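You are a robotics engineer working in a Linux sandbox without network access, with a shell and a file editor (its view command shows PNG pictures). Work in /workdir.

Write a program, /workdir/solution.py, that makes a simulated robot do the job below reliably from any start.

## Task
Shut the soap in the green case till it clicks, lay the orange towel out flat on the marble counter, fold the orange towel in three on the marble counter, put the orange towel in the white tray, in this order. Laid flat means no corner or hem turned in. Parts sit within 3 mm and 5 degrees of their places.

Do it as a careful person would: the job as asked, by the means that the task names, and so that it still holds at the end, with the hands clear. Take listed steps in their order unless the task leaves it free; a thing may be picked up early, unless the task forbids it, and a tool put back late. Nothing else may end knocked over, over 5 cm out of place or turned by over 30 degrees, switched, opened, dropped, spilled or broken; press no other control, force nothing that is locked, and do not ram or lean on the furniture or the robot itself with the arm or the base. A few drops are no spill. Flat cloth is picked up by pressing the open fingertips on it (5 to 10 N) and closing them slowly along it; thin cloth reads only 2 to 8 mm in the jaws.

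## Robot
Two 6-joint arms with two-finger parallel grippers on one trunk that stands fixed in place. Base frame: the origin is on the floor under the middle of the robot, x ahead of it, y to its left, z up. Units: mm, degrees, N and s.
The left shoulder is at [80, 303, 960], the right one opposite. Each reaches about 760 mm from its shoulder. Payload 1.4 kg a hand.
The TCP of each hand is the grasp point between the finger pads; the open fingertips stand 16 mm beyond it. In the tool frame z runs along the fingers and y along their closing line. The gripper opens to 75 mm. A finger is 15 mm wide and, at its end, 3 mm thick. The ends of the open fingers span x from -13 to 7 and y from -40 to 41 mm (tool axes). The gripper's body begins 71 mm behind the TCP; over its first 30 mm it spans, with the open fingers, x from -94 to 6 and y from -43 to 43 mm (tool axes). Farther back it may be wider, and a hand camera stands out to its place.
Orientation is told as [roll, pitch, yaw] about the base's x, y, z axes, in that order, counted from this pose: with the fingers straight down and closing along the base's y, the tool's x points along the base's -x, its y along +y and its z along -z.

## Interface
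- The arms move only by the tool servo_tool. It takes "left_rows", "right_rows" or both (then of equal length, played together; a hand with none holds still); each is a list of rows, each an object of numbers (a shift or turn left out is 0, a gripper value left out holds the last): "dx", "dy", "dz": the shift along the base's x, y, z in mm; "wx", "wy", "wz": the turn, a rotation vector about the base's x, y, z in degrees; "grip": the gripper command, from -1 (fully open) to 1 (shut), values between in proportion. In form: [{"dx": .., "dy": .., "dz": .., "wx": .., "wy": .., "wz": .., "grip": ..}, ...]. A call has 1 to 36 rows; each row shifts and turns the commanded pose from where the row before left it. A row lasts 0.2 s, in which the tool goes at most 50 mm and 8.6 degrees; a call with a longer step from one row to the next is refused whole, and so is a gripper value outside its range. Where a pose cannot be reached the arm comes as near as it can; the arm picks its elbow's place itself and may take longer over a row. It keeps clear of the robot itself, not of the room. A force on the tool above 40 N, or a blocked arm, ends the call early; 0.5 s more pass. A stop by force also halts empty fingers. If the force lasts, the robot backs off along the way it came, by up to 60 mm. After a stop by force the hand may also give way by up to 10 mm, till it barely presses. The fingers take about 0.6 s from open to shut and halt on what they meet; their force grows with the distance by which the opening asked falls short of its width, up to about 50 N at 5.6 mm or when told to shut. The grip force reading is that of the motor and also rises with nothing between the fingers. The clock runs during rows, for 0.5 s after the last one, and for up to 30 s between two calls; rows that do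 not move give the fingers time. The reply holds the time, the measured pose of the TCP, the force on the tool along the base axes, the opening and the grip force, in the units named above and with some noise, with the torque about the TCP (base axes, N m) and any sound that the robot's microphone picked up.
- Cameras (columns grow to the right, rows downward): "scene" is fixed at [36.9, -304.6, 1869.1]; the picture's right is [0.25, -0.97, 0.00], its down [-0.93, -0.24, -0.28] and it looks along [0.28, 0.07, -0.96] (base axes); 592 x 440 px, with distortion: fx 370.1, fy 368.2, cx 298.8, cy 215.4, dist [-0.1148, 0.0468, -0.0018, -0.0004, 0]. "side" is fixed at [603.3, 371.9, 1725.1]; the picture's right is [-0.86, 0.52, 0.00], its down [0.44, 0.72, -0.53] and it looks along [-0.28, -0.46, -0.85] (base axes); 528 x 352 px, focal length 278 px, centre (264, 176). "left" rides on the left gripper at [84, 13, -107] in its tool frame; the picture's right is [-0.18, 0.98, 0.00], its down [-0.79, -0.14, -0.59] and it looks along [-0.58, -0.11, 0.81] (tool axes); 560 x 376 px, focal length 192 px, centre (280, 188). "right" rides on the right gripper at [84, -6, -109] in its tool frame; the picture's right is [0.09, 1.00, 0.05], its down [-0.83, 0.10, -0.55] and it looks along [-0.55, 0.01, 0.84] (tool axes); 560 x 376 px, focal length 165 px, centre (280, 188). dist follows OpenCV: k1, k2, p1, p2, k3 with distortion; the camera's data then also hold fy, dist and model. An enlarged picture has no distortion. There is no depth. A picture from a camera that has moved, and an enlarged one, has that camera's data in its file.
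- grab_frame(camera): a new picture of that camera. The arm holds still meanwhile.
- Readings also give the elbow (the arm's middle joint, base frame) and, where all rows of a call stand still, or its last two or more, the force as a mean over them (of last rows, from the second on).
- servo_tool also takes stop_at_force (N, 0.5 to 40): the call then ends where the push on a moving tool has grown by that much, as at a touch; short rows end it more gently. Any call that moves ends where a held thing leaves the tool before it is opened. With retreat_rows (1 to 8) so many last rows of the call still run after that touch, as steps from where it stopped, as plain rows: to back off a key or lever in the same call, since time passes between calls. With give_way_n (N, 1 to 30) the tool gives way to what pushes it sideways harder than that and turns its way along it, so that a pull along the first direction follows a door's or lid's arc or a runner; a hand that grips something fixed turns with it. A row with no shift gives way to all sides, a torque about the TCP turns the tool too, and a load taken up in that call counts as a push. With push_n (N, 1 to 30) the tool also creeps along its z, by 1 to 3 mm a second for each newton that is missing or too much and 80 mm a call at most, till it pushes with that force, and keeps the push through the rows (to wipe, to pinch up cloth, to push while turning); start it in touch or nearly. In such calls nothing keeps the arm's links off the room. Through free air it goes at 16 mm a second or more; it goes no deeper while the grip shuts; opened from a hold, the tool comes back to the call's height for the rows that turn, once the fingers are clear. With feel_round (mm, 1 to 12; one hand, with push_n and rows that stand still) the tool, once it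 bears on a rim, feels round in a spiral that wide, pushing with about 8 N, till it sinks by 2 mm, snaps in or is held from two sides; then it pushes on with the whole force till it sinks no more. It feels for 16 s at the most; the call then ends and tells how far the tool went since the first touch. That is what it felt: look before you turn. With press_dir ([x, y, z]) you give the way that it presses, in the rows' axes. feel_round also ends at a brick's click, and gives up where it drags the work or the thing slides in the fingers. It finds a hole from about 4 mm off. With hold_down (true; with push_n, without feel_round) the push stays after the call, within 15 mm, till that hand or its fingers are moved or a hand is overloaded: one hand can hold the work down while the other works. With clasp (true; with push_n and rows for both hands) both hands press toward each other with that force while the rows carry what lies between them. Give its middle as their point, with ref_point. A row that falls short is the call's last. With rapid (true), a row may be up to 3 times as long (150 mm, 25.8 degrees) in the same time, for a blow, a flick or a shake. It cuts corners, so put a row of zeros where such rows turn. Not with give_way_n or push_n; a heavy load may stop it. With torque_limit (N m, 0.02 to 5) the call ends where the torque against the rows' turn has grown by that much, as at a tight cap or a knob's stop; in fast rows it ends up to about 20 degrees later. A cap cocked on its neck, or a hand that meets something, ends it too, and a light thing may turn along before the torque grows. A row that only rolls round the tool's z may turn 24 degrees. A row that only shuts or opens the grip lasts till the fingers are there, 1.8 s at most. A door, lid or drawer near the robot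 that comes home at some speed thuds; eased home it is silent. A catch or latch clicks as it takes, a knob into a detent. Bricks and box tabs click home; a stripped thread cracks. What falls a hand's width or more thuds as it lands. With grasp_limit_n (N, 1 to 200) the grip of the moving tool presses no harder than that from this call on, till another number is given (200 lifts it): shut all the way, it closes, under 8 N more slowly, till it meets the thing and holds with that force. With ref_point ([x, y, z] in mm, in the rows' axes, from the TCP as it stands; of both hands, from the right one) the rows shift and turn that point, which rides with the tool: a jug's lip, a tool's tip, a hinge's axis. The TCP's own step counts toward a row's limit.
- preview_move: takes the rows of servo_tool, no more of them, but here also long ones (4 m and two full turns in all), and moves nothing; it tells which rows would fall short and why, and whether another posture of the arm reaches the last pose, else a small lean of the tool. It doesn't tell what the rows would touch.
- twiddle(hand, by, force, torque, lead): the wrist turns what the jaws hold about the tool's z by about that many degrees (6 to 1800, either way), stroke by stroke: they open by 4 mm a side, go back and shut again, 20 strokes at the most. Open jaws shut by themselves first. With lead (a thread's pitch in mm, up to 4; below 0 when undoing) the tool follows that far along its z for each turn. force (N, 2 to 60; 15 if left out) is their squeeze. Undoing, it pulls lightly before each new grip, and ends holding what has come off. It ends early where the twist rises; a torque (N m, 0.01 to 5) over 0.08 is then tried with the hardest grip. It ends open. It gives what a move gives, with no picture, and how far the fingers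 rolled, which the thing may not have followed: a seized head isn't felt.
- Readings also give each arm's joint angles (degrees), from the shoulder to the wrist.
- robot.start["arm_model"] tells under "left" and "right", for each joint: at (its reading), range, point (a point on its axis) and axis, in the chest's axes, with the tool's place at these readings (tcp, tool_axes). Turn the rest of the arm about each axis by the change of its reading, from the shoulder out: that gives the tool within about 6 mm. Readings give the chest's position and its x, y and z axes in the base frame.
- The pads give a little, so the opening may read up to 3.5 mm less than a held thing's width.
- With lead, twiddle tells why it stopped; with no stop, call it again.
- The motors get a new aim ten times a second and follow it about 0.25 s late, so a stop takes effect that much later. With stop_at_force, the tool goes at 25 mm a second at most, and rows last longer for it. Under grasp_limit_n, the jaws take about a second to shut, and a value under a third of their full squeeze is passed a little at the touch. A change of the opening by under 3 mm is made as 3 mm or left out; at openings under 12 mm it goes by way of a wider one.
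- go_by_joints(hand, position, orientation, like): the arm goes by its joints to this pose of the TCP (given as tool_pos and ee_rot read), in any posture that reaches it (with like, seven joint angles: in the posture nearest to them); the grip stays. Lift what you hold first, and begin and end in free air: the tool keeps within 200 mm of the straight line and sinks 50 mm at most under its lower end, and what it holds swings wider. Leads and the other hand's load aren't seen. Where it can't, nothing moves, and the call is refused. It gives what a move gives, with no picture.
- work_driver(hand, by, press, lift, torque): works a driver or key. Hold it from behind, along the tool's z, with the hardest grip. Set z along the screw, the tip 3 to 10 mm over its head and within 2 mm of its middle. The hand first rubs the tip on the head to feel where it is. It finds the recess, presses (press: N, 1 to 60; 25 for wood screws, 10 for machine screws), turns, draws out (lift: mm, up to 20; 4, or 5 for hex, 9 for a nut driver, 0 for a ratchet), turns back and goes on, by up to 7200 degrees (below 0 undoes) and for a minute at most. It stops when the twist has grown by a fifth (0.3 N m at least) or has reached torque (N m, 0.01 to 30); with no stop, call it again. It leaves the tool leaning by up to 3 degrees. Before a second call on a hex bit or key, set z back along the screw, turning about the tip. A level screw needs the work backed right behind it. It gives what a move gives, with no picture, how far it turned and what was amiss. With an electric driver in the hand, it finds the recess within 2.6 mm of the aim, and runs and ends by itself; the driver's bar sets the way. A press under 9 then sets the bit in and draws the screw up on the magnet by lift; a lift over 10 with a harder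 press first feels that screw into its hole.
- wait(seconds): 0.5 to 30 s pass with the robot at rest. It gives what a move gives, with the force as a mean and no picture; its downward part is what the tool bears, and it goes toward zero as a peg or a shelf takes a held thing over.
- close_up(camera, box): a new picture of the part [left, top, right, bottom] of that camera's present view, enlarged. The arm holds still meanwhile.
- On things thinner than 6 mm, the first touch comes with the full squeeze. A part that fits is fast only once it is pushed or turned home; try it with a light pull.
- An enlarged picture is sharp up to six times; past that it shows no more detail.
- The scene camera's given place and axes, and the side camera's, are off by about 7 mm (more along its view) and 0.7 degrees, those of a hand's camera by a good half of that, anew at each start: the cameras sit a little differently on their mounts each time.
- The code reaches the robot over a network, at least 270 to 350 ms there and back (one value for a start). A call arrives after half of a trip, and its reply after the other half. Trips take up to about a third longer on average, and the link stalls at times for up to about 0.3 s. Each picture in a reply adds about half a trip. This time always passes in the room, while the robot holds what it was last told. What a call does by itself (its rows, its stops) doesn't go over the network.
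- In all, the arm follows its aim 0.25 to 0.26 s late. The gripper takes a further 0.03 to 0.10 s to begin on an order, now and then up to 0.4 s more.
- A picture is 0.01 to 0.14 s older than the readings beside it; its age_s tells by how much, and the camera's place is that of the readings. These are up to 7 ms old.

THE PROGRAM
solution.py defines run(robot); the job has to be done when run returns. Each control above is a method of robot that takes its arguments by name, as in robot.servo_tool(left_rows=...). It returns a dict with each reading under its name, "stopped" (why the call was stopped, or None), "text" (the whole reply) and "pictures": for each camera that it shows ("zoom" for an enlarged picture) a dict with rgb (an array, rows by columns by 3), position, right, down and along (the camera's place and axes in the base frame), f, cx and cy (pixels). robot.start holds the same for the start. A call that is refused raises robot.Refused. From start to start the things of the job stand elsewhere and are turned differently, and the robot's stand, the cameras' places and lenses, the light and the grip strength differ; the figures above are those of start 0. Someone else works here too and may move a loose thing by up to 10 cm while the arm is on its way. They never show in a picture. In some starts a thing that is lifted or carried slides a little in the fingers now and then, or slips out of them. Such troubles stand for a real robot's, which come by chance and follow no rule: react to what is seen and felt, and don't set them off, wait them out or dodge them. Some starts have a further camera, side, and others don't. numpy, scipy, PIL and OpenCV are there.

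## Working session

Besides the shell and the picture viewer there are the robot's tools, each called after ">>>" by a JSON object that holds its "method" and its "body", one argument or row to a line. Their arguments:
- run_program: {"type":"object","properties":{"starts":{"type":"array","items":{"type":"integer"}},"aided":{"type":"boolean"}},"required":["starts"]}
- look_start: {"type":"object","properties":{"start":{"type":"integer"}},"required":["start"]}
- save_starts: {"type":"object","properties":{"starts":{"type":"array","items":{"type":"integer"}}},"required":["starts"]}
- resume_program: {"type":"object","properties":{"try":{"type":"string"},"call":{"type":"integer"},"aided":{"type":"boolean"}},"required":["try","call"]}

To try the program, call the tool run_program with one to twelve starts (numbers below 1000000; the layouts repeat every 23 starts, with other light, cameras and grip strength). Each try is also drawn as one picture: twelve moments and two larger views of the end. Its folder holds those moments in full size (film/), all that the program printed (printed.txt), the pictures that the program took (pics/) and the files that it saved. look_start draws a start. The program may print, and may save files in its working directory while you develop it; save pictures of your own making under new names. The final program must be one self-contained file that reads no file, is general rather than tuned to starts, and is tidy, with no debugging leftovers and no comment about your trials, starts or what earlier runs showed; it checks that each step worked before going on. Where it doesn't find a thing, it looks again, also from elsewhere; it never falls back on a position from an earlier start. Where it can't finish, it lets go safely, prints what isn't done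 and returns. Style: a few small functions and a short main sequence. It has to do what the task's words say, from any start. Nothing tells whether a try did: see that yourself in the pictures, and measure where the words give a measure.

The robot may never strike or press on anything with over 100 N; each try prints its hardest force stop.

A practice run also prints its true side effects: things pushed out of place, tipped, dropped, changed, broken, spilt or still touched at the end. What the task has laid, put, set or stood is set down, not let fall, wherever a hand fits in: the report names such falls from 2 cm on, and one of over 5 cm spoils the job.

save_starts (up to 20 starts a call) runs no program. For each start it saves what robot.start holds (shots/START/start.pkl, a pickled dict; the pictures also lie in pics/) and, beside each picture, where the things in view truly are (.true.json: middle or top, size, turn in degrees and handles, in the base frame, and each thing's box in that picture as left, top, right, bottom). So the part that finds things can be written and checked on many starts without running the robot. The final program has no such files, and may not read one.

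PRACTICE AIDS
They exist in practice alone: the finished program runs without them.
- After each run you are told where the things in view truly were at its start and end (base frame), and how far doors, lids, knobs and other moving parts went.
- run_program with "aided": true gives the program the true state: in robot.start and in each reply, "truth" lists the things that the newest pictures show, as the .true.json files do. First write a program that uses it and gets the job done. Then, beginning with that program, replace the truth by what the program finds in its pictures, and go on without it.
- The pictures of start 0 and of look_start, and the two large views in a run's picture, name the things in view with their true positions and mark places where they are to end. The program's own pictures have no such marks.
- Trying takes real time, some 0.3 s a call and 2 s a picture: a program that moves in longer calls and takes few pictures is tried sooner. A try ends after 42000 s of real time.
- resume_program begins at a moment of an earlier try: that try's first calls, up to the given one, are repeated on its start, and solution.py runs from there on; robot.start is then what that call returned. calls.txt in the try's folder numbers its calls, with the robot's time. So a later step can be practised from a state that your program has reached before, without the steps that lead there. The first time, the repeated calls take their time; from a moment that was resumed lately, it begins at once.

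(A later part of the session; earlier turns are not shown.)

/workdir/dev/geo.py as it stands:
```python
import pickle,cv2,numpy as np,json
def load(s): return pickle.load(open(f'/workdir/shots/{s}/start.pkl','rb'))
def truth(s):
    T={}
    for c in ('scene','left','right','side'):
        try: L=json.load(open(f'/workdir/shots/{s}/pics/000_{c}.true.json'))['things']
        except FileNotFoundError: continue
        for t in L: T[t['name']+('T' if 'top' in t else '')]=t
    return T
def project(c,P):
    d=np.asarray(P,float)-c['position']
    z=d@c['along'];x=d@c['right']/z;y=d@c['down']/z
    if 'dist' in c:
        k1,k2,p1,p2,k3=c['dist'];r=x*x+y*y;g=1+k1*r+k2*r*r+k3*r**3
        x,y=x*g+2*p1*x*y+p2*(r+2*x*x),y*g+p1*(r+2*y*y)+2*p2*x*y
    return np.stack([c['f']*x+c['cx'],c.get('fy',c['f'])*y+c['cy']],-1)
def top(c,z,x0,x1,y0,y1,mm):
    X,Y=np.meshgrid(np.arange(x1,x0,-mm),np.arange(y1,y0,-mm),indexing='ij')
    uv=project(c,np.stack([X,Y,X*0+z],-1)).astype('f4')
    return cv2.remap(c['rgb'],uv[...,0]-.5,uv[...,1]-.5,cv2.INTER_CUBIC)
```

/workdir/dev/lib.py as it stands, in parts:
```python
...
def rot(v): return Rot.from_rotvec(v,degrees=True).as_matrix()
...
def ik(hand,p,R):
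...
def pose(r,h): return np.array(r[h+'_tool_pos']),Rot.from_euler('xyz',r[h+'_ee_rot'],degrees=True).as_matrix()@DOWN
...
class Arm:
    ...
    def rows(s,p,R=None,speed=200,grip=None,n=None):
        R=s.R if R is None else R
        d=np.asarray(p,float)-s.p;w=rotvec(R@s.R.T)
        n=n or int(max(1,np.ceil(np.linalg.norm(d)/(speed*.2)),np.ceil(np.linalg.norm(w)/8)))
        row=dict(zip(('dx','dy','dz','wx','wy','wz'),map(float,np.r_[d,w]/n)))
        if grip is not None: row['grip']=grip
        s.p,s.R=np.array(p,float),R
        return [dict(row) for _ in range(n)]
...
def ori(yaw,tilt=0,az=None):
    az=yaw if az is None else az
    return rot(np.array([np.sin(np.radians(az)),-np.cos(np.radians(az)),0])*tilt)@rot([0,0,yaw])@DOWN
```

>>> {"method": "run_program", "body": {
  "starts": [1],
  "aided": true
}}

```text
start 1: the program ran to its end; ended at 87 s after 73 calls; force stops 0; side effects: none; picture: runs/004_start1/film.png
truly, at the start (base frame, mm): green soap case middle [397.0, 104.0, 773.0], turned 7.0 degrees; small soap cake middle [306.0, 69.0, 775.0], turned 83.0 degrees; soap case lid middle [517.0, 72.0, 772.0], turned -123.0 degrees; orange towel middle [493.0, -447.0, 776.0], its own corners [[440.0, -370.0, 761.0], [573.0, -432.0, 761.0], [657.0, -418.0, 764.0], [407.0, -536.0, 764.0]], 33% lying open; marble counter top [404.0, 146.0, 758.0], turned -84.0 degrees; white tray top [416.0, 310.0, 762.0], turned 5.0 degrees; white tray middle [416.0, 310.0, 770.0], turned 5.0 degrees; tablet middle [540.0, -227.0, 764.0], turned -32.0 degrees; tablet middle [564.0, -189.0, 764.0], turned -32.0 degrees; blue face flannel middle [534.0, 552.0, 763.0], its own corners [[514.0, 460.0, 761.0], [515.0, 462.0, 766.0], [483.0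, 626.0, 766.0], [480.0, 626.0, 761.0]], 56% lying open; tablet counting tray middle [581.0, -199.0, 763.0], turned -122.0 degrees; tablet middle [574.0, -248.0, 764.0], turned -32.0 degrees; tablet middle [588.0, -151.0, 764.0], turned -32.0 degrees; tablet middle [598.0, -210.0, 764.0], turned -32.0 degrees; soap board middle [406.0, 117.0, 761.0], turned 1.0 degrees; comb middle [588.0, 367.0, 760.0], turned -86.0 degrees
truly, at the end (base frame, mm): green soap case middle [426.0, 113.0, 773.0], turned 7.0 degrees; small soap cake middle [306.0, 69.0, 775.0], turned 83.0 degrees; soap case lid middle [517.0, 72.0, 772.0], turned -123.0 degrees; orange towel middle [493.0, -447.0, 776.0], its own corners [[440.0, -370.0, 761.0], [573.0, -432.0, 761.0], [657.0, -418.0, 764.0], [407.0, -536.0, 764.0]], 33% lying open; marble counter top [404.0, 146.0, 758.0], turned -84.0 degrees; white tray top [416.0, 310.0, 762.0], turned 5.0 degrees; soap board middle [406.0, 117.0, 761.0], turned 1.0 degrees; tablet middle [588.0, -151.0, 764.0], turned -32.0 degrees; tablet crusher middle [635.0, 64.0, 791.0], turned 12.0 degrees; tablet middle [564.0, -189.0, 764.0], turned -32.0 degrees; crusher lever middle [619.0, 136.0, 902.0], turned to 80.0 degrees (shut 0.0, open 80.0); top hearing drawer middle [458.0, -64.0, 576.0], slid to 0.0 (shut 0.0, open 380.0); tablet middle [540.0, -227.0, 764.0], turned -32.0 degrees; tablet counting tray middle [581.0, -199.0, 763.0], turned -122.0 degrees; tablet middle [622.0, -172.0, 764.0], turned -32.0 degrees; tablet middle [598.0, -210.0, 764.0], turned -32.0 degrees
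truly, parts that move: crusher lever turns from 0 (shut) to 80 (open) degrees: 80 at the start, 80 to 80 on the way, 80 at the end; top hearing drawer slides from 0 (shut) to 380 (open) mm: 0 at the start, 0 to 0 on the way, 0 at the end; sunday lid turns from 0 (shut) to 115 (open) degrees: -0 at the start, -0 to -0 on the way, -0 at the end
9   0.   13.6 482.6]
 t 62.0 cmd [377. -16. 794.] err [ 2.8 -1.7  7.2] [-0.4 -0.3  0.7] F [2.3, -1.5, 2.5] w 0.0 35.4 {}
down t 63.5 cmd [377. -16. 791.] err [ 1.4 -0.4  6.6] [-0.2 -0.2  0.7] F [-2.17, 2.34, 1.86] w 0.0 35.7 {}
down t 64.9 cmd [377. -16. 788.] err [ 2.  -0.8  8.1] [-0.3 -0.3  0.7] F [-0.69, 0.75, 2.6] w 0.0 34.8 {}
down t 66.4 cmd [377. -16. 785.] err [ 1.7 -0.5  6.1] [-0.2 -0.2  0.7] F [-0.44, 0.72, 1.76] w 0.0 35.7 {}
down t 67.9 cmd [377. -16. 782.] err [ 1.3 -0.4  7.1] [-0.2 -0.2  0.7] F [0.66, -0.87, 1.92] w 0.0 35.9 {}
down t 69.4 cmd [377. -16. 779.] err [ 1.2 -0.5  6.7] [-0.3 -0.3  0.7] F [-1.03, 1.67, 2.39] w 0.0 35.5 {}
down t 70.9 cmd [377. -16. 776.] err [ 1.1 -0.7  6.9] [-0.3 -0.3  0.7] F [0.59, 0.04, 2.5] w 0.0 35.3 {}
down t 72.4 cmd [377. -16. 773.] err [0.4 0.5 6.1] [-0.2 -0.2  0.7] F [1.91, -1.47, 1.78] w 0.0 35.6 {}
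down t 73.9 cmd [377. -16. 770.] err [0.6 0.7 7. ] [-0.2 -0.1  0.6] F [-1.72, 2.15, 2.28] w 0.0 35.6 {}
down t 75.4 cmd [377. -16. 767.] err [0.7 0.1 6.6] [-0.2 -0.2  0.6] F [-0.21, 0.57, 1.67] w 0.0 35.4 {}
down t 77.0 cmd [377. -16. 764.] err [ 0.7 -0.2  9.2] [-0.3 -0.4  0.6] F [1.24, -0.42, 4.08] w 0.0 35.9 {}
down t 78.5 cmd [377. -16. 761.] err [ 0.7 -0.2 11.9] [-0.3 -0.4  0.6] F [-1.36, 1.83, 4.31] w 0.0 34.4 {}
down t 79.9 cmd [377. -16. 758.] err [ 0.7 -0.3 14.8] [-0.3 -0.4  0.6] F [-1.29, 1.58, 5.6] w 0.0 35.8 {}
 t 79.9 cmd [377. -16. 758.] err [ 0.7 -0.3 14.8] [-0.3 -0.4  0.6] F [-1.29, 1.58, 5.6] w 0.0 35.8 {}
    [43.5, 60.1, 0.0, 61.7, 57.7, 90.0, 14.1] [-43.6  62.   61.6  56.4   0.   13.6 471.8]
up t 82.3 cmd [377. -16. 808.] err [ -3.    4.1 -13.1] [1.2 1.4 0.6] F [-2.2, 1.7, -3.3] w 0.0 34.9 {}
STOP stopped in row 2 (left hand): the force on the tool changed by as much as was asked; the commanded pose now lies on the row's line, as far along as the tool got
touch t 83.6 cmd [377. -16. 748.] err [-2.2  4.1 45.7] [1.1 1.2 0.8] F [-0.4, -0.4, 0.1] w 0.0 35.8 {'stopped': "stopped in row 2 (left hand): the force on the tool changed by as much as was asked; the commanded pose now lies on the row's line, as far along as the tool got", 'stopped in row 2 (left hand)': "the force on the tool changed by as much as was asked; the commanded pose now lies on the row's line, as far along as the tool got"}
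still t 85.1 cmd [377. -16. 748.] err [-2.2  4.1 45.7] [1.1 1.2 0.8] F [-0.48, 0.5, -0.48] w 0.0 35.1 {}
up t 86.3 cmd [377. -16. 808.] err [-2.9  6.4 36.8] [1.9 2.1 0.8] F [-3.0, 2.4, -2.6] w 0.0 35.3 {}
```

```bash
cd /workdir/runs/004_start1 && head -44 printed.txt | cut -c1-150; python3 -c "
import pickle,cv2,numpy as np
T,D=pickle.load(open('data.pkl','rb'))
ims=[D[i][k]['rgb'][:,:,::-1] for i,k in ((1,2),(2,3),(3,3),(4,2),(7,2),(8,3),(9,2),(9,3),(10,3))]
cv2.imwrite('/workdir/v/a.png',np.vstack([np.hstack(ims[i:i+3]) for i in (0,3,6)]))"
```

```text
 t 2.6 cmd [397. 104. 923.] err [-1.3  2.   2.8] [-0.4 -0.7 -0.3] F [-9.0, 5.2, -3.5] w 75.0 0.0 {}
    [26.4, 34.2, 0.0, 72.2, 72.7, 89.9, 33.0] [-26.6  35.6  70.7  73.7   0.   33.6 453.8]
 t 5.0 cmd [397. 104. 843.] err [ 0.1 -0.1  8.6] [-0.4 -0.6 -0.1] F [1.1, 0.2, 2.2] w 75.0 0.0 {}
    [26.6, 38.0, 0.0, 83.2, 58.1, 89.8, 33.5] [-26.6  39.2  83.3  57.5   0.   33.6 424.1]
wait t 8.0 cmd [397. 104. 843.] err [ 0.1 -0.2  8.6] [-0.4 -0.6 -0.1] F [0.53, 0.12, 2.06] w 75.0 0.0 {}
[2, 0, 0] t 9.1 cmd [399. 104. 843.] err [-2.4  0.3  6.5] [-0.3 -0.2 -0. ] F [-1.5, 0.9, 0.5] w 75.0 0.0 {}
[2, 0, 0] t 10.2 cmd [401. 104. 843.] err [-4.1  1.1  3.8] [-0.1  0.1  0.1] F [-7.4, 3.5, 0.4] w 75.0 0.0 {}
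[2, 0, 0] t 11.3 cmd [403. 104. 843.] err [-2.6  0.6  3.8] [-0.2 -0.1  0.1] F [-7.4, 3.4, -0.1] w 75.0 0.0 {}
[-2, 0, 0] t 12.3 cmd [401. 104. 843.] err [-0.7 -0.4  3.9] [-0.3 -0.2  0.1] F [1.1, -0.1, 0.6] w 75.0 0.1 {}
[-2, 0, 0] t 13.4 cmd [399. 104. 843.] err [ 0.7 -0.8  3.5] [-0.3 -0.1 -0. ] F [3.0, -1.1, 1.5] w 75.0 0.1 {}
[-2, 0, 0] t 14.5 cmd [397. 104. 843.] err [-0.3  0.3  1. ] [-0.   0.3  0. ] F [7.2, -3.9, 0.3] w 75.0 0.0 {}
[-2, 0, 0] t 15.6 cmd [395. 104. 843.] err [-1.   1.1 -1.4] [ 0.2  0.7 -0.1] F [5.9, -2.4, 0.2] w 75.0 0.0 {}
[-2, 0, 0] t 16.6 cmd [393. 104. 843.] err [-1.9  2.1 -4.2] [ 0.4  1.1 -0.1] F [7.2, -3.3, -0.1] w 75.0 0.0 {}
[0, 2, 0] t 17.8 cmd [393. 106. 843.] err [-2.1  0.8 -5.7] [ 0.4  1.1 -0. ] F [4.8, -2.9, -0.4] w 75.0 0.0 {}
[0, 2, 0] t 18.8 cmd [393. 108. 843.] err [-2.   0.6 -6.2] [0.4 1.2 0.1] F [7.6, -4.8, -0.5] w 75.0 0.1 {}
[0, 2, 0] t 19.9 cmd [393. 110. 843.] err [-3.5 -0.8 -6. ] [0.4 1.2 0.2] F [8.0, -4.1, -1.2] w 75.0 0.1 {}
[0, 2, 0] t 21.0 cmd [393. 112. 843.] err [-3.7 -1.6 -5.3] [0.4 1.2 0.2] F [4.7, -3.1, 0.1] w 75.0 0.0 {}
[0, -2, 0] t 22.1 cmd [393. 110. 843.] err [-3.9  0.5 -5.5] [0.5 1.2 0.2] F [1.2, -1.1, -0.5] w 75.0 0.0 {}
[0, -2, 0] t 23.2 cmd [393. 108. 843.] err [-4.1  1.9 -5.4] [0.5 1.2 0.2] F [-2.0, 0.6, -1.1] w 75.0 0.0 {}
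[0, -2, 0] t 24.3 cmd [393. 106. 843.] err [-3.4  2.6 -4.8] [0.4 1.1 0.1] F [-0.9, 0.0, -1.5] w 75.0 0.1 {}
[0, -2, 0] t 25.4 cmd [393. 104. 843.] err [-2.9  3.3 -4.5] [ 0.3  0.8 -0. ] F [-1.9, 1.3, -0.5] w 75.0 0.1 {}
[0, 0, 3] t 26.5 cmd [393. 104. 846.] err [-2.8  3.3 -6.7] [ 0.2  0.8 -0. ] F [-0.9, 0.6, -2.1] w 75.0 0.1 {}
[0, 0, 3] t 27.6 cmd [393. 104. 849.] err [-2.3  3.8 -8.5] [ 0.3  0.8 -0. ] F [-0.6, -0.4, -2.1] w 75.0 0.1 {}
[0, 0, 3] t 28.7 cmd [393. 104. 852.] err [-1.4  3.1 -8.5] [ 0.2  0.8 -0. ] F [-0.4, 0.0, -2.2] w 75.0 0.1 {}
[0, 0, -3] t 29.8 cmd [393. 104. 849.] err [-1.2  2.8 -5.8] [ 0.2  0.7 -0. ] F [1.1, 0.6, -2.0] w 75.0 0.1 {}
[0, 0, -3] t 30.9 cmd [393. 104. 846.] err [-0.8  2.2 -3.2] [ 0.1  0.6 -0. ] F [3.8, -0.8, -0.1] w 75.0 0.0 {}
[0, 0, -3] t 31.9 cmd [393. 104. 843.] err [-0.8  2.1 -1. ] [ 0.1  0.6 -0. ] F [2.8, -0.5, -0.1] w 75.0 0.0 {}
 t 33.0 cmd [397. 104. 818.] err [2.4 0.9 7.9] [-0.5 -0.7  0.2] F [-1.8, 0.4, 2.8] w 75.0 0.2 {}
    [26.3, 40.1, 0.0, 85.8, 53.2, 89.9, 33.4] [-26.6  41.3  85.8  52.9   0.   33.6 417.5]
 t 37.4 cmd [397. 104. 833.] err [-2.1  2.  -6.2] [0.6 1.  0.7] F [1.9, 0.0, -2.0] w 75.0 0.1 {}
    [34.8, 39.5, 0.0, 87.1, 54.6, 89.9, -47.5] [-35.   38.3  87.2  54.4   0.  -48.  413.7]
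 t 40.2 cmd [397. 104. 833.] err [-2.4  1.  -5.2] [0.9 0.9 0.3] F [5.5, -2.9, -0.9] w 75.0 0.1 {}
    [24.8, 24.9, 0.0, 110.9, 28.5, 65.3, -54.3] [-24.5  24.1 111.   28.1 -25.2 -54.7 341.2]
 t 43.7 cmd [397. 104. 833.] err [-1.9  2.4 -6.2] [ 0.4  1.  -0.3] F [-0.4, 1.1, -0.9] w 75.0 0.0 {}
    [29.9, 19.2, 0.0, 121.3, 10.5, 89.7, -0.2] [-30.2  18.4 121.2  10.5   0.1   0.2 305.7]
 t 48.1 cmd [397. 104. 833.] err [ 0.  -0.1  1.5] [ 0.  -0.9 -0.8] F [0.1, 0.3, 0.1] w 75.0 0.1 {}
    [24.2, 33.8, 0.0, 94.3, 51.0, 90.4, 73.3] [-24.   34.6  93.5  51.9   0.   74.  396.3]
 t 52.3 cmd [517.  72. 832.] err [-0.3  5.1  4.9] [ 0.3 -0.2  0.9] F [-1.5, 0.6, -0.4] w 75.0 0.1 {}
    [26.0, 49.5, 0.0, 66.5, 44.0, 88.3, -5.9] [-26.3  50.6  65.7  43.8  -2.3  -6.3 464.1]
 t 55.6 cmd [306.  69. 835.] err [ 3.6 -1.4 -6. ] [ 0.1  0.1 -0.1] F [6.3, -4.6, -2.0] w 75.0 0.2 {}
    [39.1, 30.8, 0.0, 100.8, 48.6, 90.0, 31.9] [-39.2  29.3 101.5  49.2   0.   32.2 372.2]
 t 59.8 cmd [377. -16. 828.] err [ 4.1 -0.7  2.5] [-0.6 -0.6  0.8] F [-6.16, 6.88, -0.21] w 0.0 35.1 {}
    [43.2, 56.5, 0.0, 55.1, 67.6, 90.0, 14.0] [-43.6  56.7  55.4  67.9   0.   13.6 482.6]
 t 62.0 cmd [377. -16. 794.] err [ 2.8 -1.7  7.2] [-0.4 -0.3  0.7] F [2.3, -1.5, 2.5] w 0.0 35.4 {}
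```

View /workdir/v/a.png

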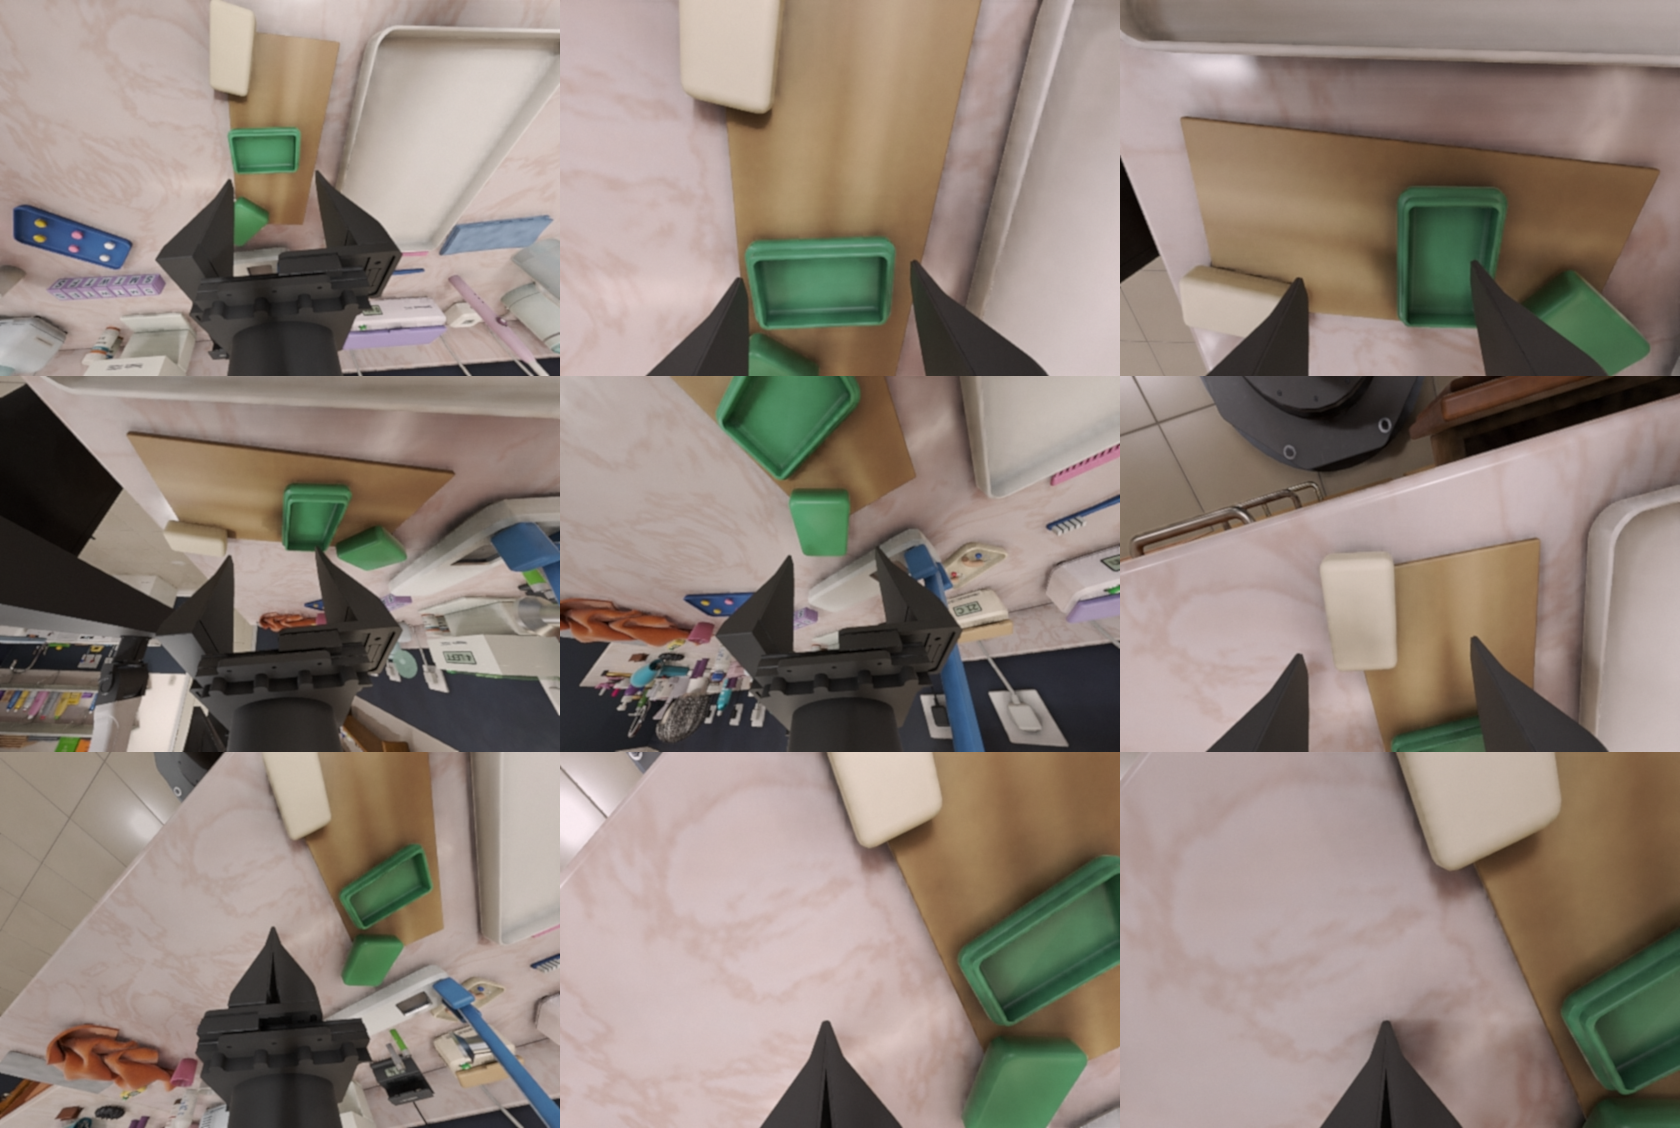

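```bash
cd /workdir && cat > solution.py <<'E'
import sys; sys.path.insert(0,'/workdir/dev')
from lib import *
def run(robot):
    t0=time.time()
    A=[Arm(robot,'left'),Arm(robot,'right')];rng=np.random.default_rng(0);data=[]
    for i in range(40):
        k={}
        for a,s in zip(A,(1,-1)):
            if i%4==0: p=np.array([380,s*250,930])+rng.uniform(-1,1,3)*[60,80,30];R=ori(rng.uniform(-40,40),rng.uniform(0,25),0)
            else: p=a.p+rng.normal(0,4,3);R=rot(rng.normal(0,1,3))@a.R
            k[a.h+'_rows']=a.rows(p,R)
        r=robot.servo_tool(**k)
        data.append([(ik(a.h,a.p,a.R),ik(a.h,*pose(r,a.h)),r[a.h+'_joint angles'],r[a.h+'_contact_force'],r[a.h+'_torque'],pose(r,a.h)) for a in A])
    pickle.dump(data,open('data.pkl','wb'));print(t0,time.time())
E
```

```text
(no output)
```

>>> {"method": "run_program", "body": {
  "starts": [2,5,8],
  "aided": true
}}

```text
start 2: the program crashed; ended at 0 s after 1 calls; force stops 0; side effects: none; picture: runs/005_start2/film.png
truly, at the start (base frame, mm): green soap case middle [408.0, 227.0, 780.0], turned -20.0 degrees; small soap cake middle [329.0, 234.0, 781.0], turned -12.0 degrees; soap case lid middle [497.0, 213.0, 780.0], turned -7.0 degrees; orange towel middle [452.0, -304.0, 783.0], its own corners [[411.0, -213.0, 767.0], [531.0, -300.0, 767.0], [613.0, -312.0, 772.0], [331.0, -389.0, 767.0]], 36% lying open; marble counter top [416.0, 264.0, 765.0], turned -87.0 degrees; white tray top [418.0, 451.0, 768.0], turned 3.0 degrees; white tray middle [418.0, 451.0, 777.0], turned 3.0 degrees; tablet middle [571.0, -156.0, 771.0], turned 10.0 degrees; soap board middle [426.0, 216.0, 767.0], turned -11.0 degrees; tablet counting tray middle [583.0, -108.0, 769.0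], turned -80.0 degrees; tablet middle [603.0, -105.0, 771.0], turned 10.0 degrees; tablet middle [610.0, -149.0, 771.0], turned 10.0 degrees; blue face flannel middle [567.0, 662.0, 770.0], its own corners [[542.0, 572.0, 767.0], [543.0, 573.0, 773.0], [520.0, 739.0, 773.0], [516.0, 739.0, 767.0]], 56% lying open; medicine cup middle [594.0, -257.0, 785.0], turned 3.0 degrees; top tablet drawer middle [393.0, 478.0, 582.0], slid to 42.6 (shut 0.0, open 380.0); comb middle [623.0, 479.0, 767.0], turned -89.0 degrees
truly, at the end (base frame, mm): green soap case middle [408.0, 227.0, 780.0], turned -20.0 degrees; small soap cake middle [329.0, 234.0, 781.0], turned -12.0 degrees; soap case lid middle [497.0, 213.0, 780.0], turned -7.0 degrees; orange towel middle [452.0, -304.0, 783.0], its own corners [[411.0, -213.0, 767.0], [531.0, -300.0, 767.0], [613.0, -312.0, 772.0], [331.0, -389.0, 767.0]], 36% lying open; marble counter top [416.0, 264.0, 765.0], turned -87.0 degrees; white tray top [418.0, 451.0, 768.0], turned 3.0 degrees; white tray middle [418.0, 451.0, 777.0], turned 3.0 degrees; tablet middle [571.0, -156.0, 771.0], turned 10.0 degrees; soap board middle [426.0, 216.0, 767.0], turned -11.0 degrees; tablet counting tray middle [583.0, -108.0, 769.0], turned -80.0 degrees; tablet middle [603.0, -105.0, 771.0], turned 10.0 degrees; tablet middle [610.0, -149.0, 771.0], turned 10.0 degrees; blue face flannel middle [567.0, 662.0, 770.0], its own corners [[542.0, 572.0, 767.0], [543.0, 573.0, 773.0], [520.0, 739.0, 773.0], [516.0, 739.0, 767.0]], 56% lying open; medicine cup middle [594.0, -257.0, 785.0], turned 3.0 degrees; top tablet drawer middle [393.0, 478.0, 582.0], slid to 42.6 (shut 0.0, open 380.0); comb middle [623.0, 479.0, 767.0], turned -89.0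 degrees
truly, parts that move: top tablet drawer slides from 0 (shut) to 380 (open) mm: 42.6 at the start, 42.6 to 42.6 on the way, 42.6 at the end
Traceback (most recent call last):
  File "solution.py", line 12, in run
    r=robot.servo_tool(**k)
Refused: give rows for one hand, or as many for the one as for the other

start 5: the program crashed; ended at 0 s after 1 calls; force stops 0; side effects: none; picture: runs/005_start5/film.png
truly, at the start (base frame, mm): green soap case middle [463.0, 137.0, 782.0], turned 6.0 degrees; small soap cake middle [373.0, 161.0, 783.0], turned -124.0 degrees; soap case lid middle [558.0, 140.0, 782.0], turned -164.0 degrees; orange towel middle [446.0, -393.0, 785.0], its own corners [[384.0, -315.0, 769.0], [524.0, -375.0, 769.0], [597.0, -343.0, 774.0], [364.0, -482.0, 772.0]], 33% lying open; marble counter top [483.0, 144.0, 766.0], turned -92.0 degrees; white tray top [509.0, 324.0, 770.0], turned -4.0 degrees; white tray middle [509.0, 324.0, 779.0], turned -4.0 degrees; tablet counting tray middle [615.0, -221.0, 771.0], turned -46.0 degrees; soap board middle [478.0, 122.0, 769.0], turned -5.0 degrees; tablet middle [632.0, -267.0, 773.0], turned 44.0 degrees; tablet middle [660.0, -239.0, 773.0], turned 44.0 degrees; medicine cup middle [608.0, -392.0, 787.0], turned -2.0 degrees
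truly, at the end (base frame, mm): green soap case middle [463.0, 137.0, 782.0], turned 6.0 degrees; small soap cake middle [373.0, 161.0, 783.0], turned -124.0 degrees; soap case lid middle [558.0, 140.0, 782.0], turned -164.0 degrees; orange towel middle [446.0, -393.0, 785.0], its own corners [[384.0, -315.0, 769.0], [524.0, -375.0, 769.0], [597.0, -343.0, 774.0], [364.0, -482.0, 772.0]], 33% lying open; marble counter top [483.0, 144.0, 766.0], turned -92.0 degrees; white tray top [509.0, 324.0, 770.0], turned -4.0 degrees; white tray middle [509.0, 324.0, 779.0], turned -4.0 degrees; tablet counting tray middle [615.0, -221.0, 771.0], turned -46.0 degrees; soap board middle [478.0, 122.0, 769.0], turned -5.0 degrees; tablet middle [632.0, -267.0, 773.0], turned 44.0 degrees; tablet middle [660.0, -239.0, 773.0], turned 44.0 degrees; medicine cup middle [608.0, -392.0, 787.0], turned -2.0 degrees
Traceback (most recent call last):
  File "solution.py", line 12, in run
    r=robot.servo_tool(**k)
Refused: give rows for one hand, or as many for the one as for the other

start 8: the program crashed; ended at 0 s after 1 calls; force stops 0; side effects: none; picture: runs/005_start8/film.png
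truly, at the start (base frame, mm): green soap case middle [470.0, 203.0, 783.0], turned 16.0 degrees; small soap cake middle [368.0, 134.0, 785.0], turned -70.0 degrees; soap case lid middle [556.0, 167.0, 784.0], turned 14.0 degrees; orange towel middle [509.0, -360.0, 787.0], its own corners [[462.0, -275.0, 771.0], [588.0, -353.0, 770.0], [668.0, -367.0, 775.0], [392.0, -440.0, 772.0]], 33% lying open; marble counter top [472.0, 219.0, 768.0], turned -83.0 degrees; white tray top [465.0, 385.0, 772.0], turned 8.0 degrees; white tray middle [465.0, 385.0, 780.0], turned 8.0 degrees; soap board middle [467.0, 200.0, 771.0], turned 12.0 degrees; tablet counting tray middle [659.0, -135.0, 773.0], turned -60.0 degrees; tablet middle [664.0, -184.0, 775.0], turned 30.0 degrees; blue face flannel middle [599.0, 626.0, 773.0], its own corners [[579.0, 534.0, 771.0], [580.0, 536.0, 777.0], [547.0, 700.0, 777.0], [544.0, 699.0, 771.0]], 56% lying open; tablet middle [676.0, -125.0, 775.0], turned 30.0 degrees
truly, at the end (base frame, mm): green soap case middle [470.0, 203.0, 783.0], turned 16.0 degrees; small soap cake middle [368.0, 134.0, 785.0], turned -70.0 degrees; soap case lid middle [556.0, 167.0, 784.0], turned 14.0 degrees; orange towel middle [509.0, -360.0, 787.0], its own corners [[462.0, -275.0, 771.0], [588.0, -353.0, 770.0], [668.0, -367.0, 775.0], [392.0, -440.0, 772.0]], 33% lying open; marble counter top [472.0, 219.0, 768.0], turned -83.0 degrees; white tray top [465.0, 385.0, 772.0], turned 8.0 degrees; white tray middle [465.0, 385.0, 780.0], turned 8.0 degrees; soap board middle [467.0, 200.0, 771.0], turned 12.0 degrees; tablet counting tray middle [659.0, -135.0, 773.0], turned -60.0 degrees; tablet middle [664.0, -184.0, 775.0], turned 30.0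 degrees; blue face flannel middle [599.0, 626.0, 773.0], its own corners [[579.0, 534.0, 771.0], [580.0, 536.0, 777.0], [547.0, 700.0, 777.0], [544.0, 699.0, 771.0]], 56% lying open; tablet middle [676.0, -125.0, 775.0], turned 30.0 degrees
Traceback (most recent call last):
  File "solution.py", line 12, in run
    r=robot.servo_tool(**k)
Refused: give rows for one hand, or as many for the one as for the other
```

```bash
cd /workdir && cat > dev/t3.py <<'E'
import pickle,glob,numpy as np
np.set_printoptions(suppress=True,linewidth=200,precision=2)
for f in sorted(glob.glob('runs/00[5-7]*/data.pkl')):
    D=pickle.load(open(f,'rb'))
    for h in(0,1):
        c=np.array([d[h][0][:6] for d in D]);q=np.array([d[h][1][:6] for d in D]);e=(c-q)[1:];dq=np.diff(q,axis=0)
        big=(np.arange(1,len(D))%4==0)
        for nm,sel in(('small',~big),('big',big)):
            print(f[5:15],h,nm,' | '.join('%5.2f(%.2f) %5.2f(%.2f)'%(np.median(e[sel&(dq[:,j]>.25),j]),np.std(e[sel&(dq[:,j]>.25),j]),np.median(e[sel&(dq[:,j]<-.25),j]),np.std(e[sel&(dq[:,j]<-.25),j])) for j in range(6)))
print(np.c_[e,dq][:16])
E
python3 dev/t3.py
```

```text
Traceback (most recent call last):
  File "/workdir/dev/t3.py", line 10, in <module>
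    print(np.c_[e,dq][:16])
                ^
NameError: name 'e' is not defined
```

```bash
cd /workdir && sed -i "s/a.rows(p,R)/a.rows(p,R,n=11 if i%4==0 else 1)/" solution.py
```

```text
(no output)
```

>>> {"method": "run_program", "body": {
  "starts": [6,22],
  "aided": true
}}

```text
start 6: the program ran to its end; ended at 64 s after 40 calls; force stops 0; side effects: none; picture: runs/006_start6/film.png
truly, at the start (base frame, mm): green soap case middle [512.0, 157.0, 778.0], turned 171.0 degrees; small soap cake middle [440.0, 147.0, 779.0], turned -1.0 degrees; soap case lid middle [633.0, 226.0, 779.0], turned -53.0 degrees; orange towel middle [522.0, -370.0, 782.0], its own corners [[493.0, -277.0, 766.0], [601.0, -378.0, 765.0], [678.0, -408.0, 768.0], [388.0, -430.0, 768.0]], 35% lying open; marble counter top [528.0, 223.0, 763.0], turned -87.0 degrees; white tray top [532.0, 398.0, 767.0], turned 5.0 degrees; soap board middle [545.0, 220.0, 766.0], turned 6.0 degrees; white tray middle [532.0, 398.0, 775.0], turned 5.0 degrees
truly, at the end (base frame, mm): green soap case middle [512.0, 157.0, 778.0], turned 171.0 degrees; small soap cake middle [440.0, 147.0, 779.0], turned -1.0 degrees; soap case lid middle [633.0, 226.0, 779.0], turned -53.0 degrees; orange towel middle [522.0, -370.0, 782.0], its own corners [[493.0, -277.0, 766.0], [601.0, -378.0, 765.0], [678.0, -408.0, 768.0], [388.0, -430.0, 768.0]], 35% lying open; marble counter top [528.0, 223.0, 763.0], turned -87.0 degrees; white tray top [532.0, 398.0, 767.0], turned 5.0 degrees; soap board middle [545.0, 220.0, 766.0], turned 6.0 degrees; white tray middle [532.0, 398.0, 775.0], turned 5.0 degrees; medicine cup middle [663.0, -350.0, 783.0], turned 6.0 degrees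; grey face flannel middle [555.0, -561.0, 768.0], its own corners [[660.0, -595.0, 766.0], [658.0, -594.0, 772.0], [462.0, -613.0, 772.0], [462.0, -617.0, 766.0]], 55% lying open; crusher lever middle [770.0, 141.0, 907.0], turned to 80.0 degrees (shut 0.0, open 80.0); tablet counting tray middle [692.0, -154.0, 768.0], turned -102.0 degrees; rechargeable battery middle [428.0, 169.0, 562.0], turned 159.0 degrees; rechargeable battery middle [391.0, 168.0, 562.0], turned -160.0 degrees; rechargeable battery middle [388.0, 129.0, 562.0], turned -125.0 degrees; medicine cup middle [769.0, -296.0, 783.0], turned 3.0 degrees
truly, parts that move: crusher lever turns from 0 (shut) to 80 (open) degrees: 80 at the start, 80 to 80 on the way, 80 at the end; saturday lid turns from 0 (shut) to 115 (open) degrees: -0 at the start, -0 to -0 on the way, -0 at the end; top hearing drawer slides from 0 (shut) to 380 (open) mm: 63.9 at the start, 63.9 to 63.9 on the way, 63.9 at the end; top tablet drawer slides from 0 (shut) to 380 (open) mm: 0 at the start, 0 to 0 on the way, 0 at the end
1799023940.4545412 1799023986.85212

start 22: the program ran to its end; ended at 61 s after 40 calls; force stops 0; side effects: none; picture: runs/006_start22/film.png
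truly, at the start (base frame, mm): green soap case middle [554.0, 258.0, 786.0], turned -15.0 degrees; small soap cake middle [458.0, 219.0, 788.0], turned 10.0 degrees; soap case lid middle [633.0, 237.0, 787.0], turned -172.0 degrees; orange towel middle [494.0, -276.0, 791.0], its own corners [[464.0, -183.0, 774.0], [573.0, -285.0, 774.0], [614.0, -290.0, 813.0], [386.0, -339.0, 775.0]], 32% lying open; marble counter top [550.0, 270.0, 771.0], turned -96.0 degrees; white tray top [578.0, 439.0, 775.0], turned -10.0 degrees; white tray middle [578.0, 439.0, 784.0], turned -10.0 degrees; tablet counting tray middle [652.0, -124.0, 776.0], turned -65.0 degrees; soap board middle [553.0, 255.0, 774.0], turned -9.0 degrees
truly, at the end (base frame, mm): green soap case middle [554.0, 258.0, 786.0], turned -15.0 degrees; small soap cake middle [458.0, 219.0, 788.0], turned 10.0 degrees; soap case lid middle [633.0, 237.0, 787.0], turned -172.0 degrees; orange towel middle [494.0, -276.0, 791.0], its own corners [[464.0, -183.0, 774.0], [573.0, -285.0, 774.0], [614.0, -290.0, 813.0], [386.0, -339.0, 775.0]], 32% lying open; marble counter top [550.0, 270.0, 771.0], turned -96.0 degrees; white tray top [578.0, 439.0, 775.0], turned -10.0 degrees; soap board middle [553.0, 255.0, 774.0], turned -9.0 degrees; grey face flannel middle [458.0, -509.0, 777.0], its own corners [[557.0, -559.0, 774.0], [556.0, -558.0, 780.0], [358.0, -546.0, 780.0], [358.0, -550.0, 774.0]], 55% lying open; medicine cup middle [640.0, -273.0, 791.0], turned -6.0 degrees; water thermometer middle [622.0, -450.0, 778.0], turned -96.0 degrees; white tray middle [578.0, 439.0, 784.0], turned -10.0 degrees; medicine cup middle [710.0, -280.0, 791.0], turned -6.0 degrees; tablet counting tray middle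 [652.0, -124.0, 776.0], turned -65.0 degrees; saline bottle cap middle [745.0, -425.0, 865.0], turned -96.0 degrees; saline bottle middle [745.0, -425.0, 820.0], turned -96.0 degrees; saturday lid middle [766.0, -210.0, 795.0], turned to -0.0 degrees (shut 0.0, open 115.0)
truly, parts that move: saturday lid turns from 0 (shut) to 115 (open) degrees: -0 at the start, -0 to -0 on the way, -0 at the end; friday lid turns from 0 (shut) to 115 (open) degrees: -0 at the start, -0 to -0 on the way, -0 at the end; top tablet drawer slides from 0 (shut) to 380 (open) mm: 0 at the start, 0 to 0 on the way, 0 at the end; crusher lever turns from 0 (shut) to 80 (open) degrees: 80 at the start, 80 to 80 on the way, 80 at the end; top hearing drawer slides from 0 (shut) to 380 (open) mm: 0 at the start, 0 to 0 on the way, 0 at the end
1799023931.3925648 1799023977.7182093
```

```bash
cd /workdir && python3 dev/t3.py
```

```text
006_start2 0 small  0.21(0.11) -0.31(0.10) |  0.67(0.18) -0.98(0.21) |  0.51(0.40) -0.78(0.23) |  0.54(0.20) -0.55(0.31) |  0.49(0.13) -0.47(0.08) |  0.42(0.17) -0.32(0.18)
006_start2 0 big  0.24(0.09) -0.31(0.10) |  0.64(0.24) -0.81(0.14) |  0.38(0.31) -0.89(0.39) |  0.42(0.26) -0.27(0.11) |  0.56(0.15) -0.49(0.11) |  0.49(0.09) -0.44(0.14)
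006_start2 1 small  0.16(0.14) -0.36(0.18) |  0.83(0.18) -0.69(0.33) |  0.51(0.36) -0.78(0.25) |  0.56(0.14) -0.59(0.29) |  0.63(0.14) -0.54(0.13) |  0.53(0.14) -0.30(0.14)
006_start2 1 big  0.39(0.07) -0.41(0.03) |  0.68(0.20) -0.84(0.19) |  0.49(0.14) -0.51(0.34) |  0.49(0.13) -0.70(0.08) |  0.69(0.41) -0.48(0.46) |  0.54(0.13) -0.35(0.07)
006_start6 0 small  0.13(0.25) -0.44(0.19) |  0.77(0.22) -0.58(0.22) |  0.29(0.31) -0.82(0.30) |  0.48(0.30) -0.76(0.32) |  0.69(0.21) -0.51(0.20) |  0.40(0.16) -0.31(0.22)
006_start6 0 big  0.06(0.23) -0.32(0.11) |  0.96(0.16) -0.43(0.15) |  0.28(0.32) -1.04(0.25) |  0.49(0.31) -0.61(0.19) |  0.62(0.06) -0.45(0.04) |  0.47(0.23) -0.37(0.12)
006_start6 1 small  0.16(0.16) -0.31(0.10) |  0.67(0.24) -0.64(0.26) |  0.47(0.27) -0.74(0.41) |  0.55(0.28) -0.36(0.43) |  0.44(0.23) -0.44(0.20) |  0.43(0.14) -0.29(0.13)
006_start6 1 big  0.21(0.14) -0.34(0.13) |  0.44(0.31) -0.84(0.09) |  0.71(0.17) -0.31(0.51) |  0.37(0.34) -0.90(0.20) |  0.46(0.29) -0.41(0.46) |  0.42(0.12) -0.21(0.16)
[[ -0.27  -0.18  -0.26   0.16   0.44   0.37  -0.65  -0.11   1.17  -0.77   1.58   1.68]
 [ -0.09  -0.56   0.46  -0.32   0.38   0.34   0.1    0.05   0.63  -0.68  -0.04   0.37]
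 [  0.35  -1.15   0.35  -0.04   0.52  -0.28   0.34  -0.28  -0.14   1.02   0.17  -0.7 ]
 [  0.05   0.47   0.72   0.28   0.55  -0.25   5.87   4.08   1.62  11.75   1.43 -23.96]
 [ -0.41   0.47  -0.74   0.55   0.6    0.72  -0.19   2.73  -2.24   2.24   0.27   0.99]
 [ -0.46   0.41  -0.21   0.19   0.74   0.73  -1.36   1.33  -1.57  -0.1    0.9    3.36]
 [ -0.29   0.53  -0.06  -0.36   0.39   0.58  -0.05   0.31   0.02  -0.76   1.97   1.53]
 [ -0.35  -0.84   0.71  -0.9   -0.23   0.52  -4.26  -8.18   8.99 -19.39  -5.56  37.7 ]
 [  0.06  -0.64   0.57  -0.76  -0.3    0.32   0.09  -1.95   2.74  -1.08   0.04  -0.11]
 [  0.19   0.3   -0.64  -0.29  -0.43  -0.31   1.11   0.12   0.01  -0.03  -1.95  -0.69]
 [  0.18   0.73  -0.71   0.59   0.37   0.04   0.09   0.89  -1.85   0.81   0.82   0.15]
 [  0.21   0.27  -0.23   0.27   0.46  -0.12   8.8    3.02  -7.22  25.66   4.63  -7.99]
 [ -0.29  -1.06   1.08  -0.57   0.12  -0.32  -0.52  -0.14   0.04  -0.11  -0.2   -1.18]
 [ -0.31  -0.5   -0.37   0.17   0.52   0.43  -1.62  -0.56   0.03   1.38   0.85   0.92]
 [  0.07  -0.47   0.43   0.46  -0.17  -0.35   0.29  -0.77   0.44   0.12  -0.08  -0.09]
 [ -0.33   0.26  -0.31   0.64   0.31   0.24 -21.15   9.2  -18.31   8.46  -0.32   2.85]]
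```

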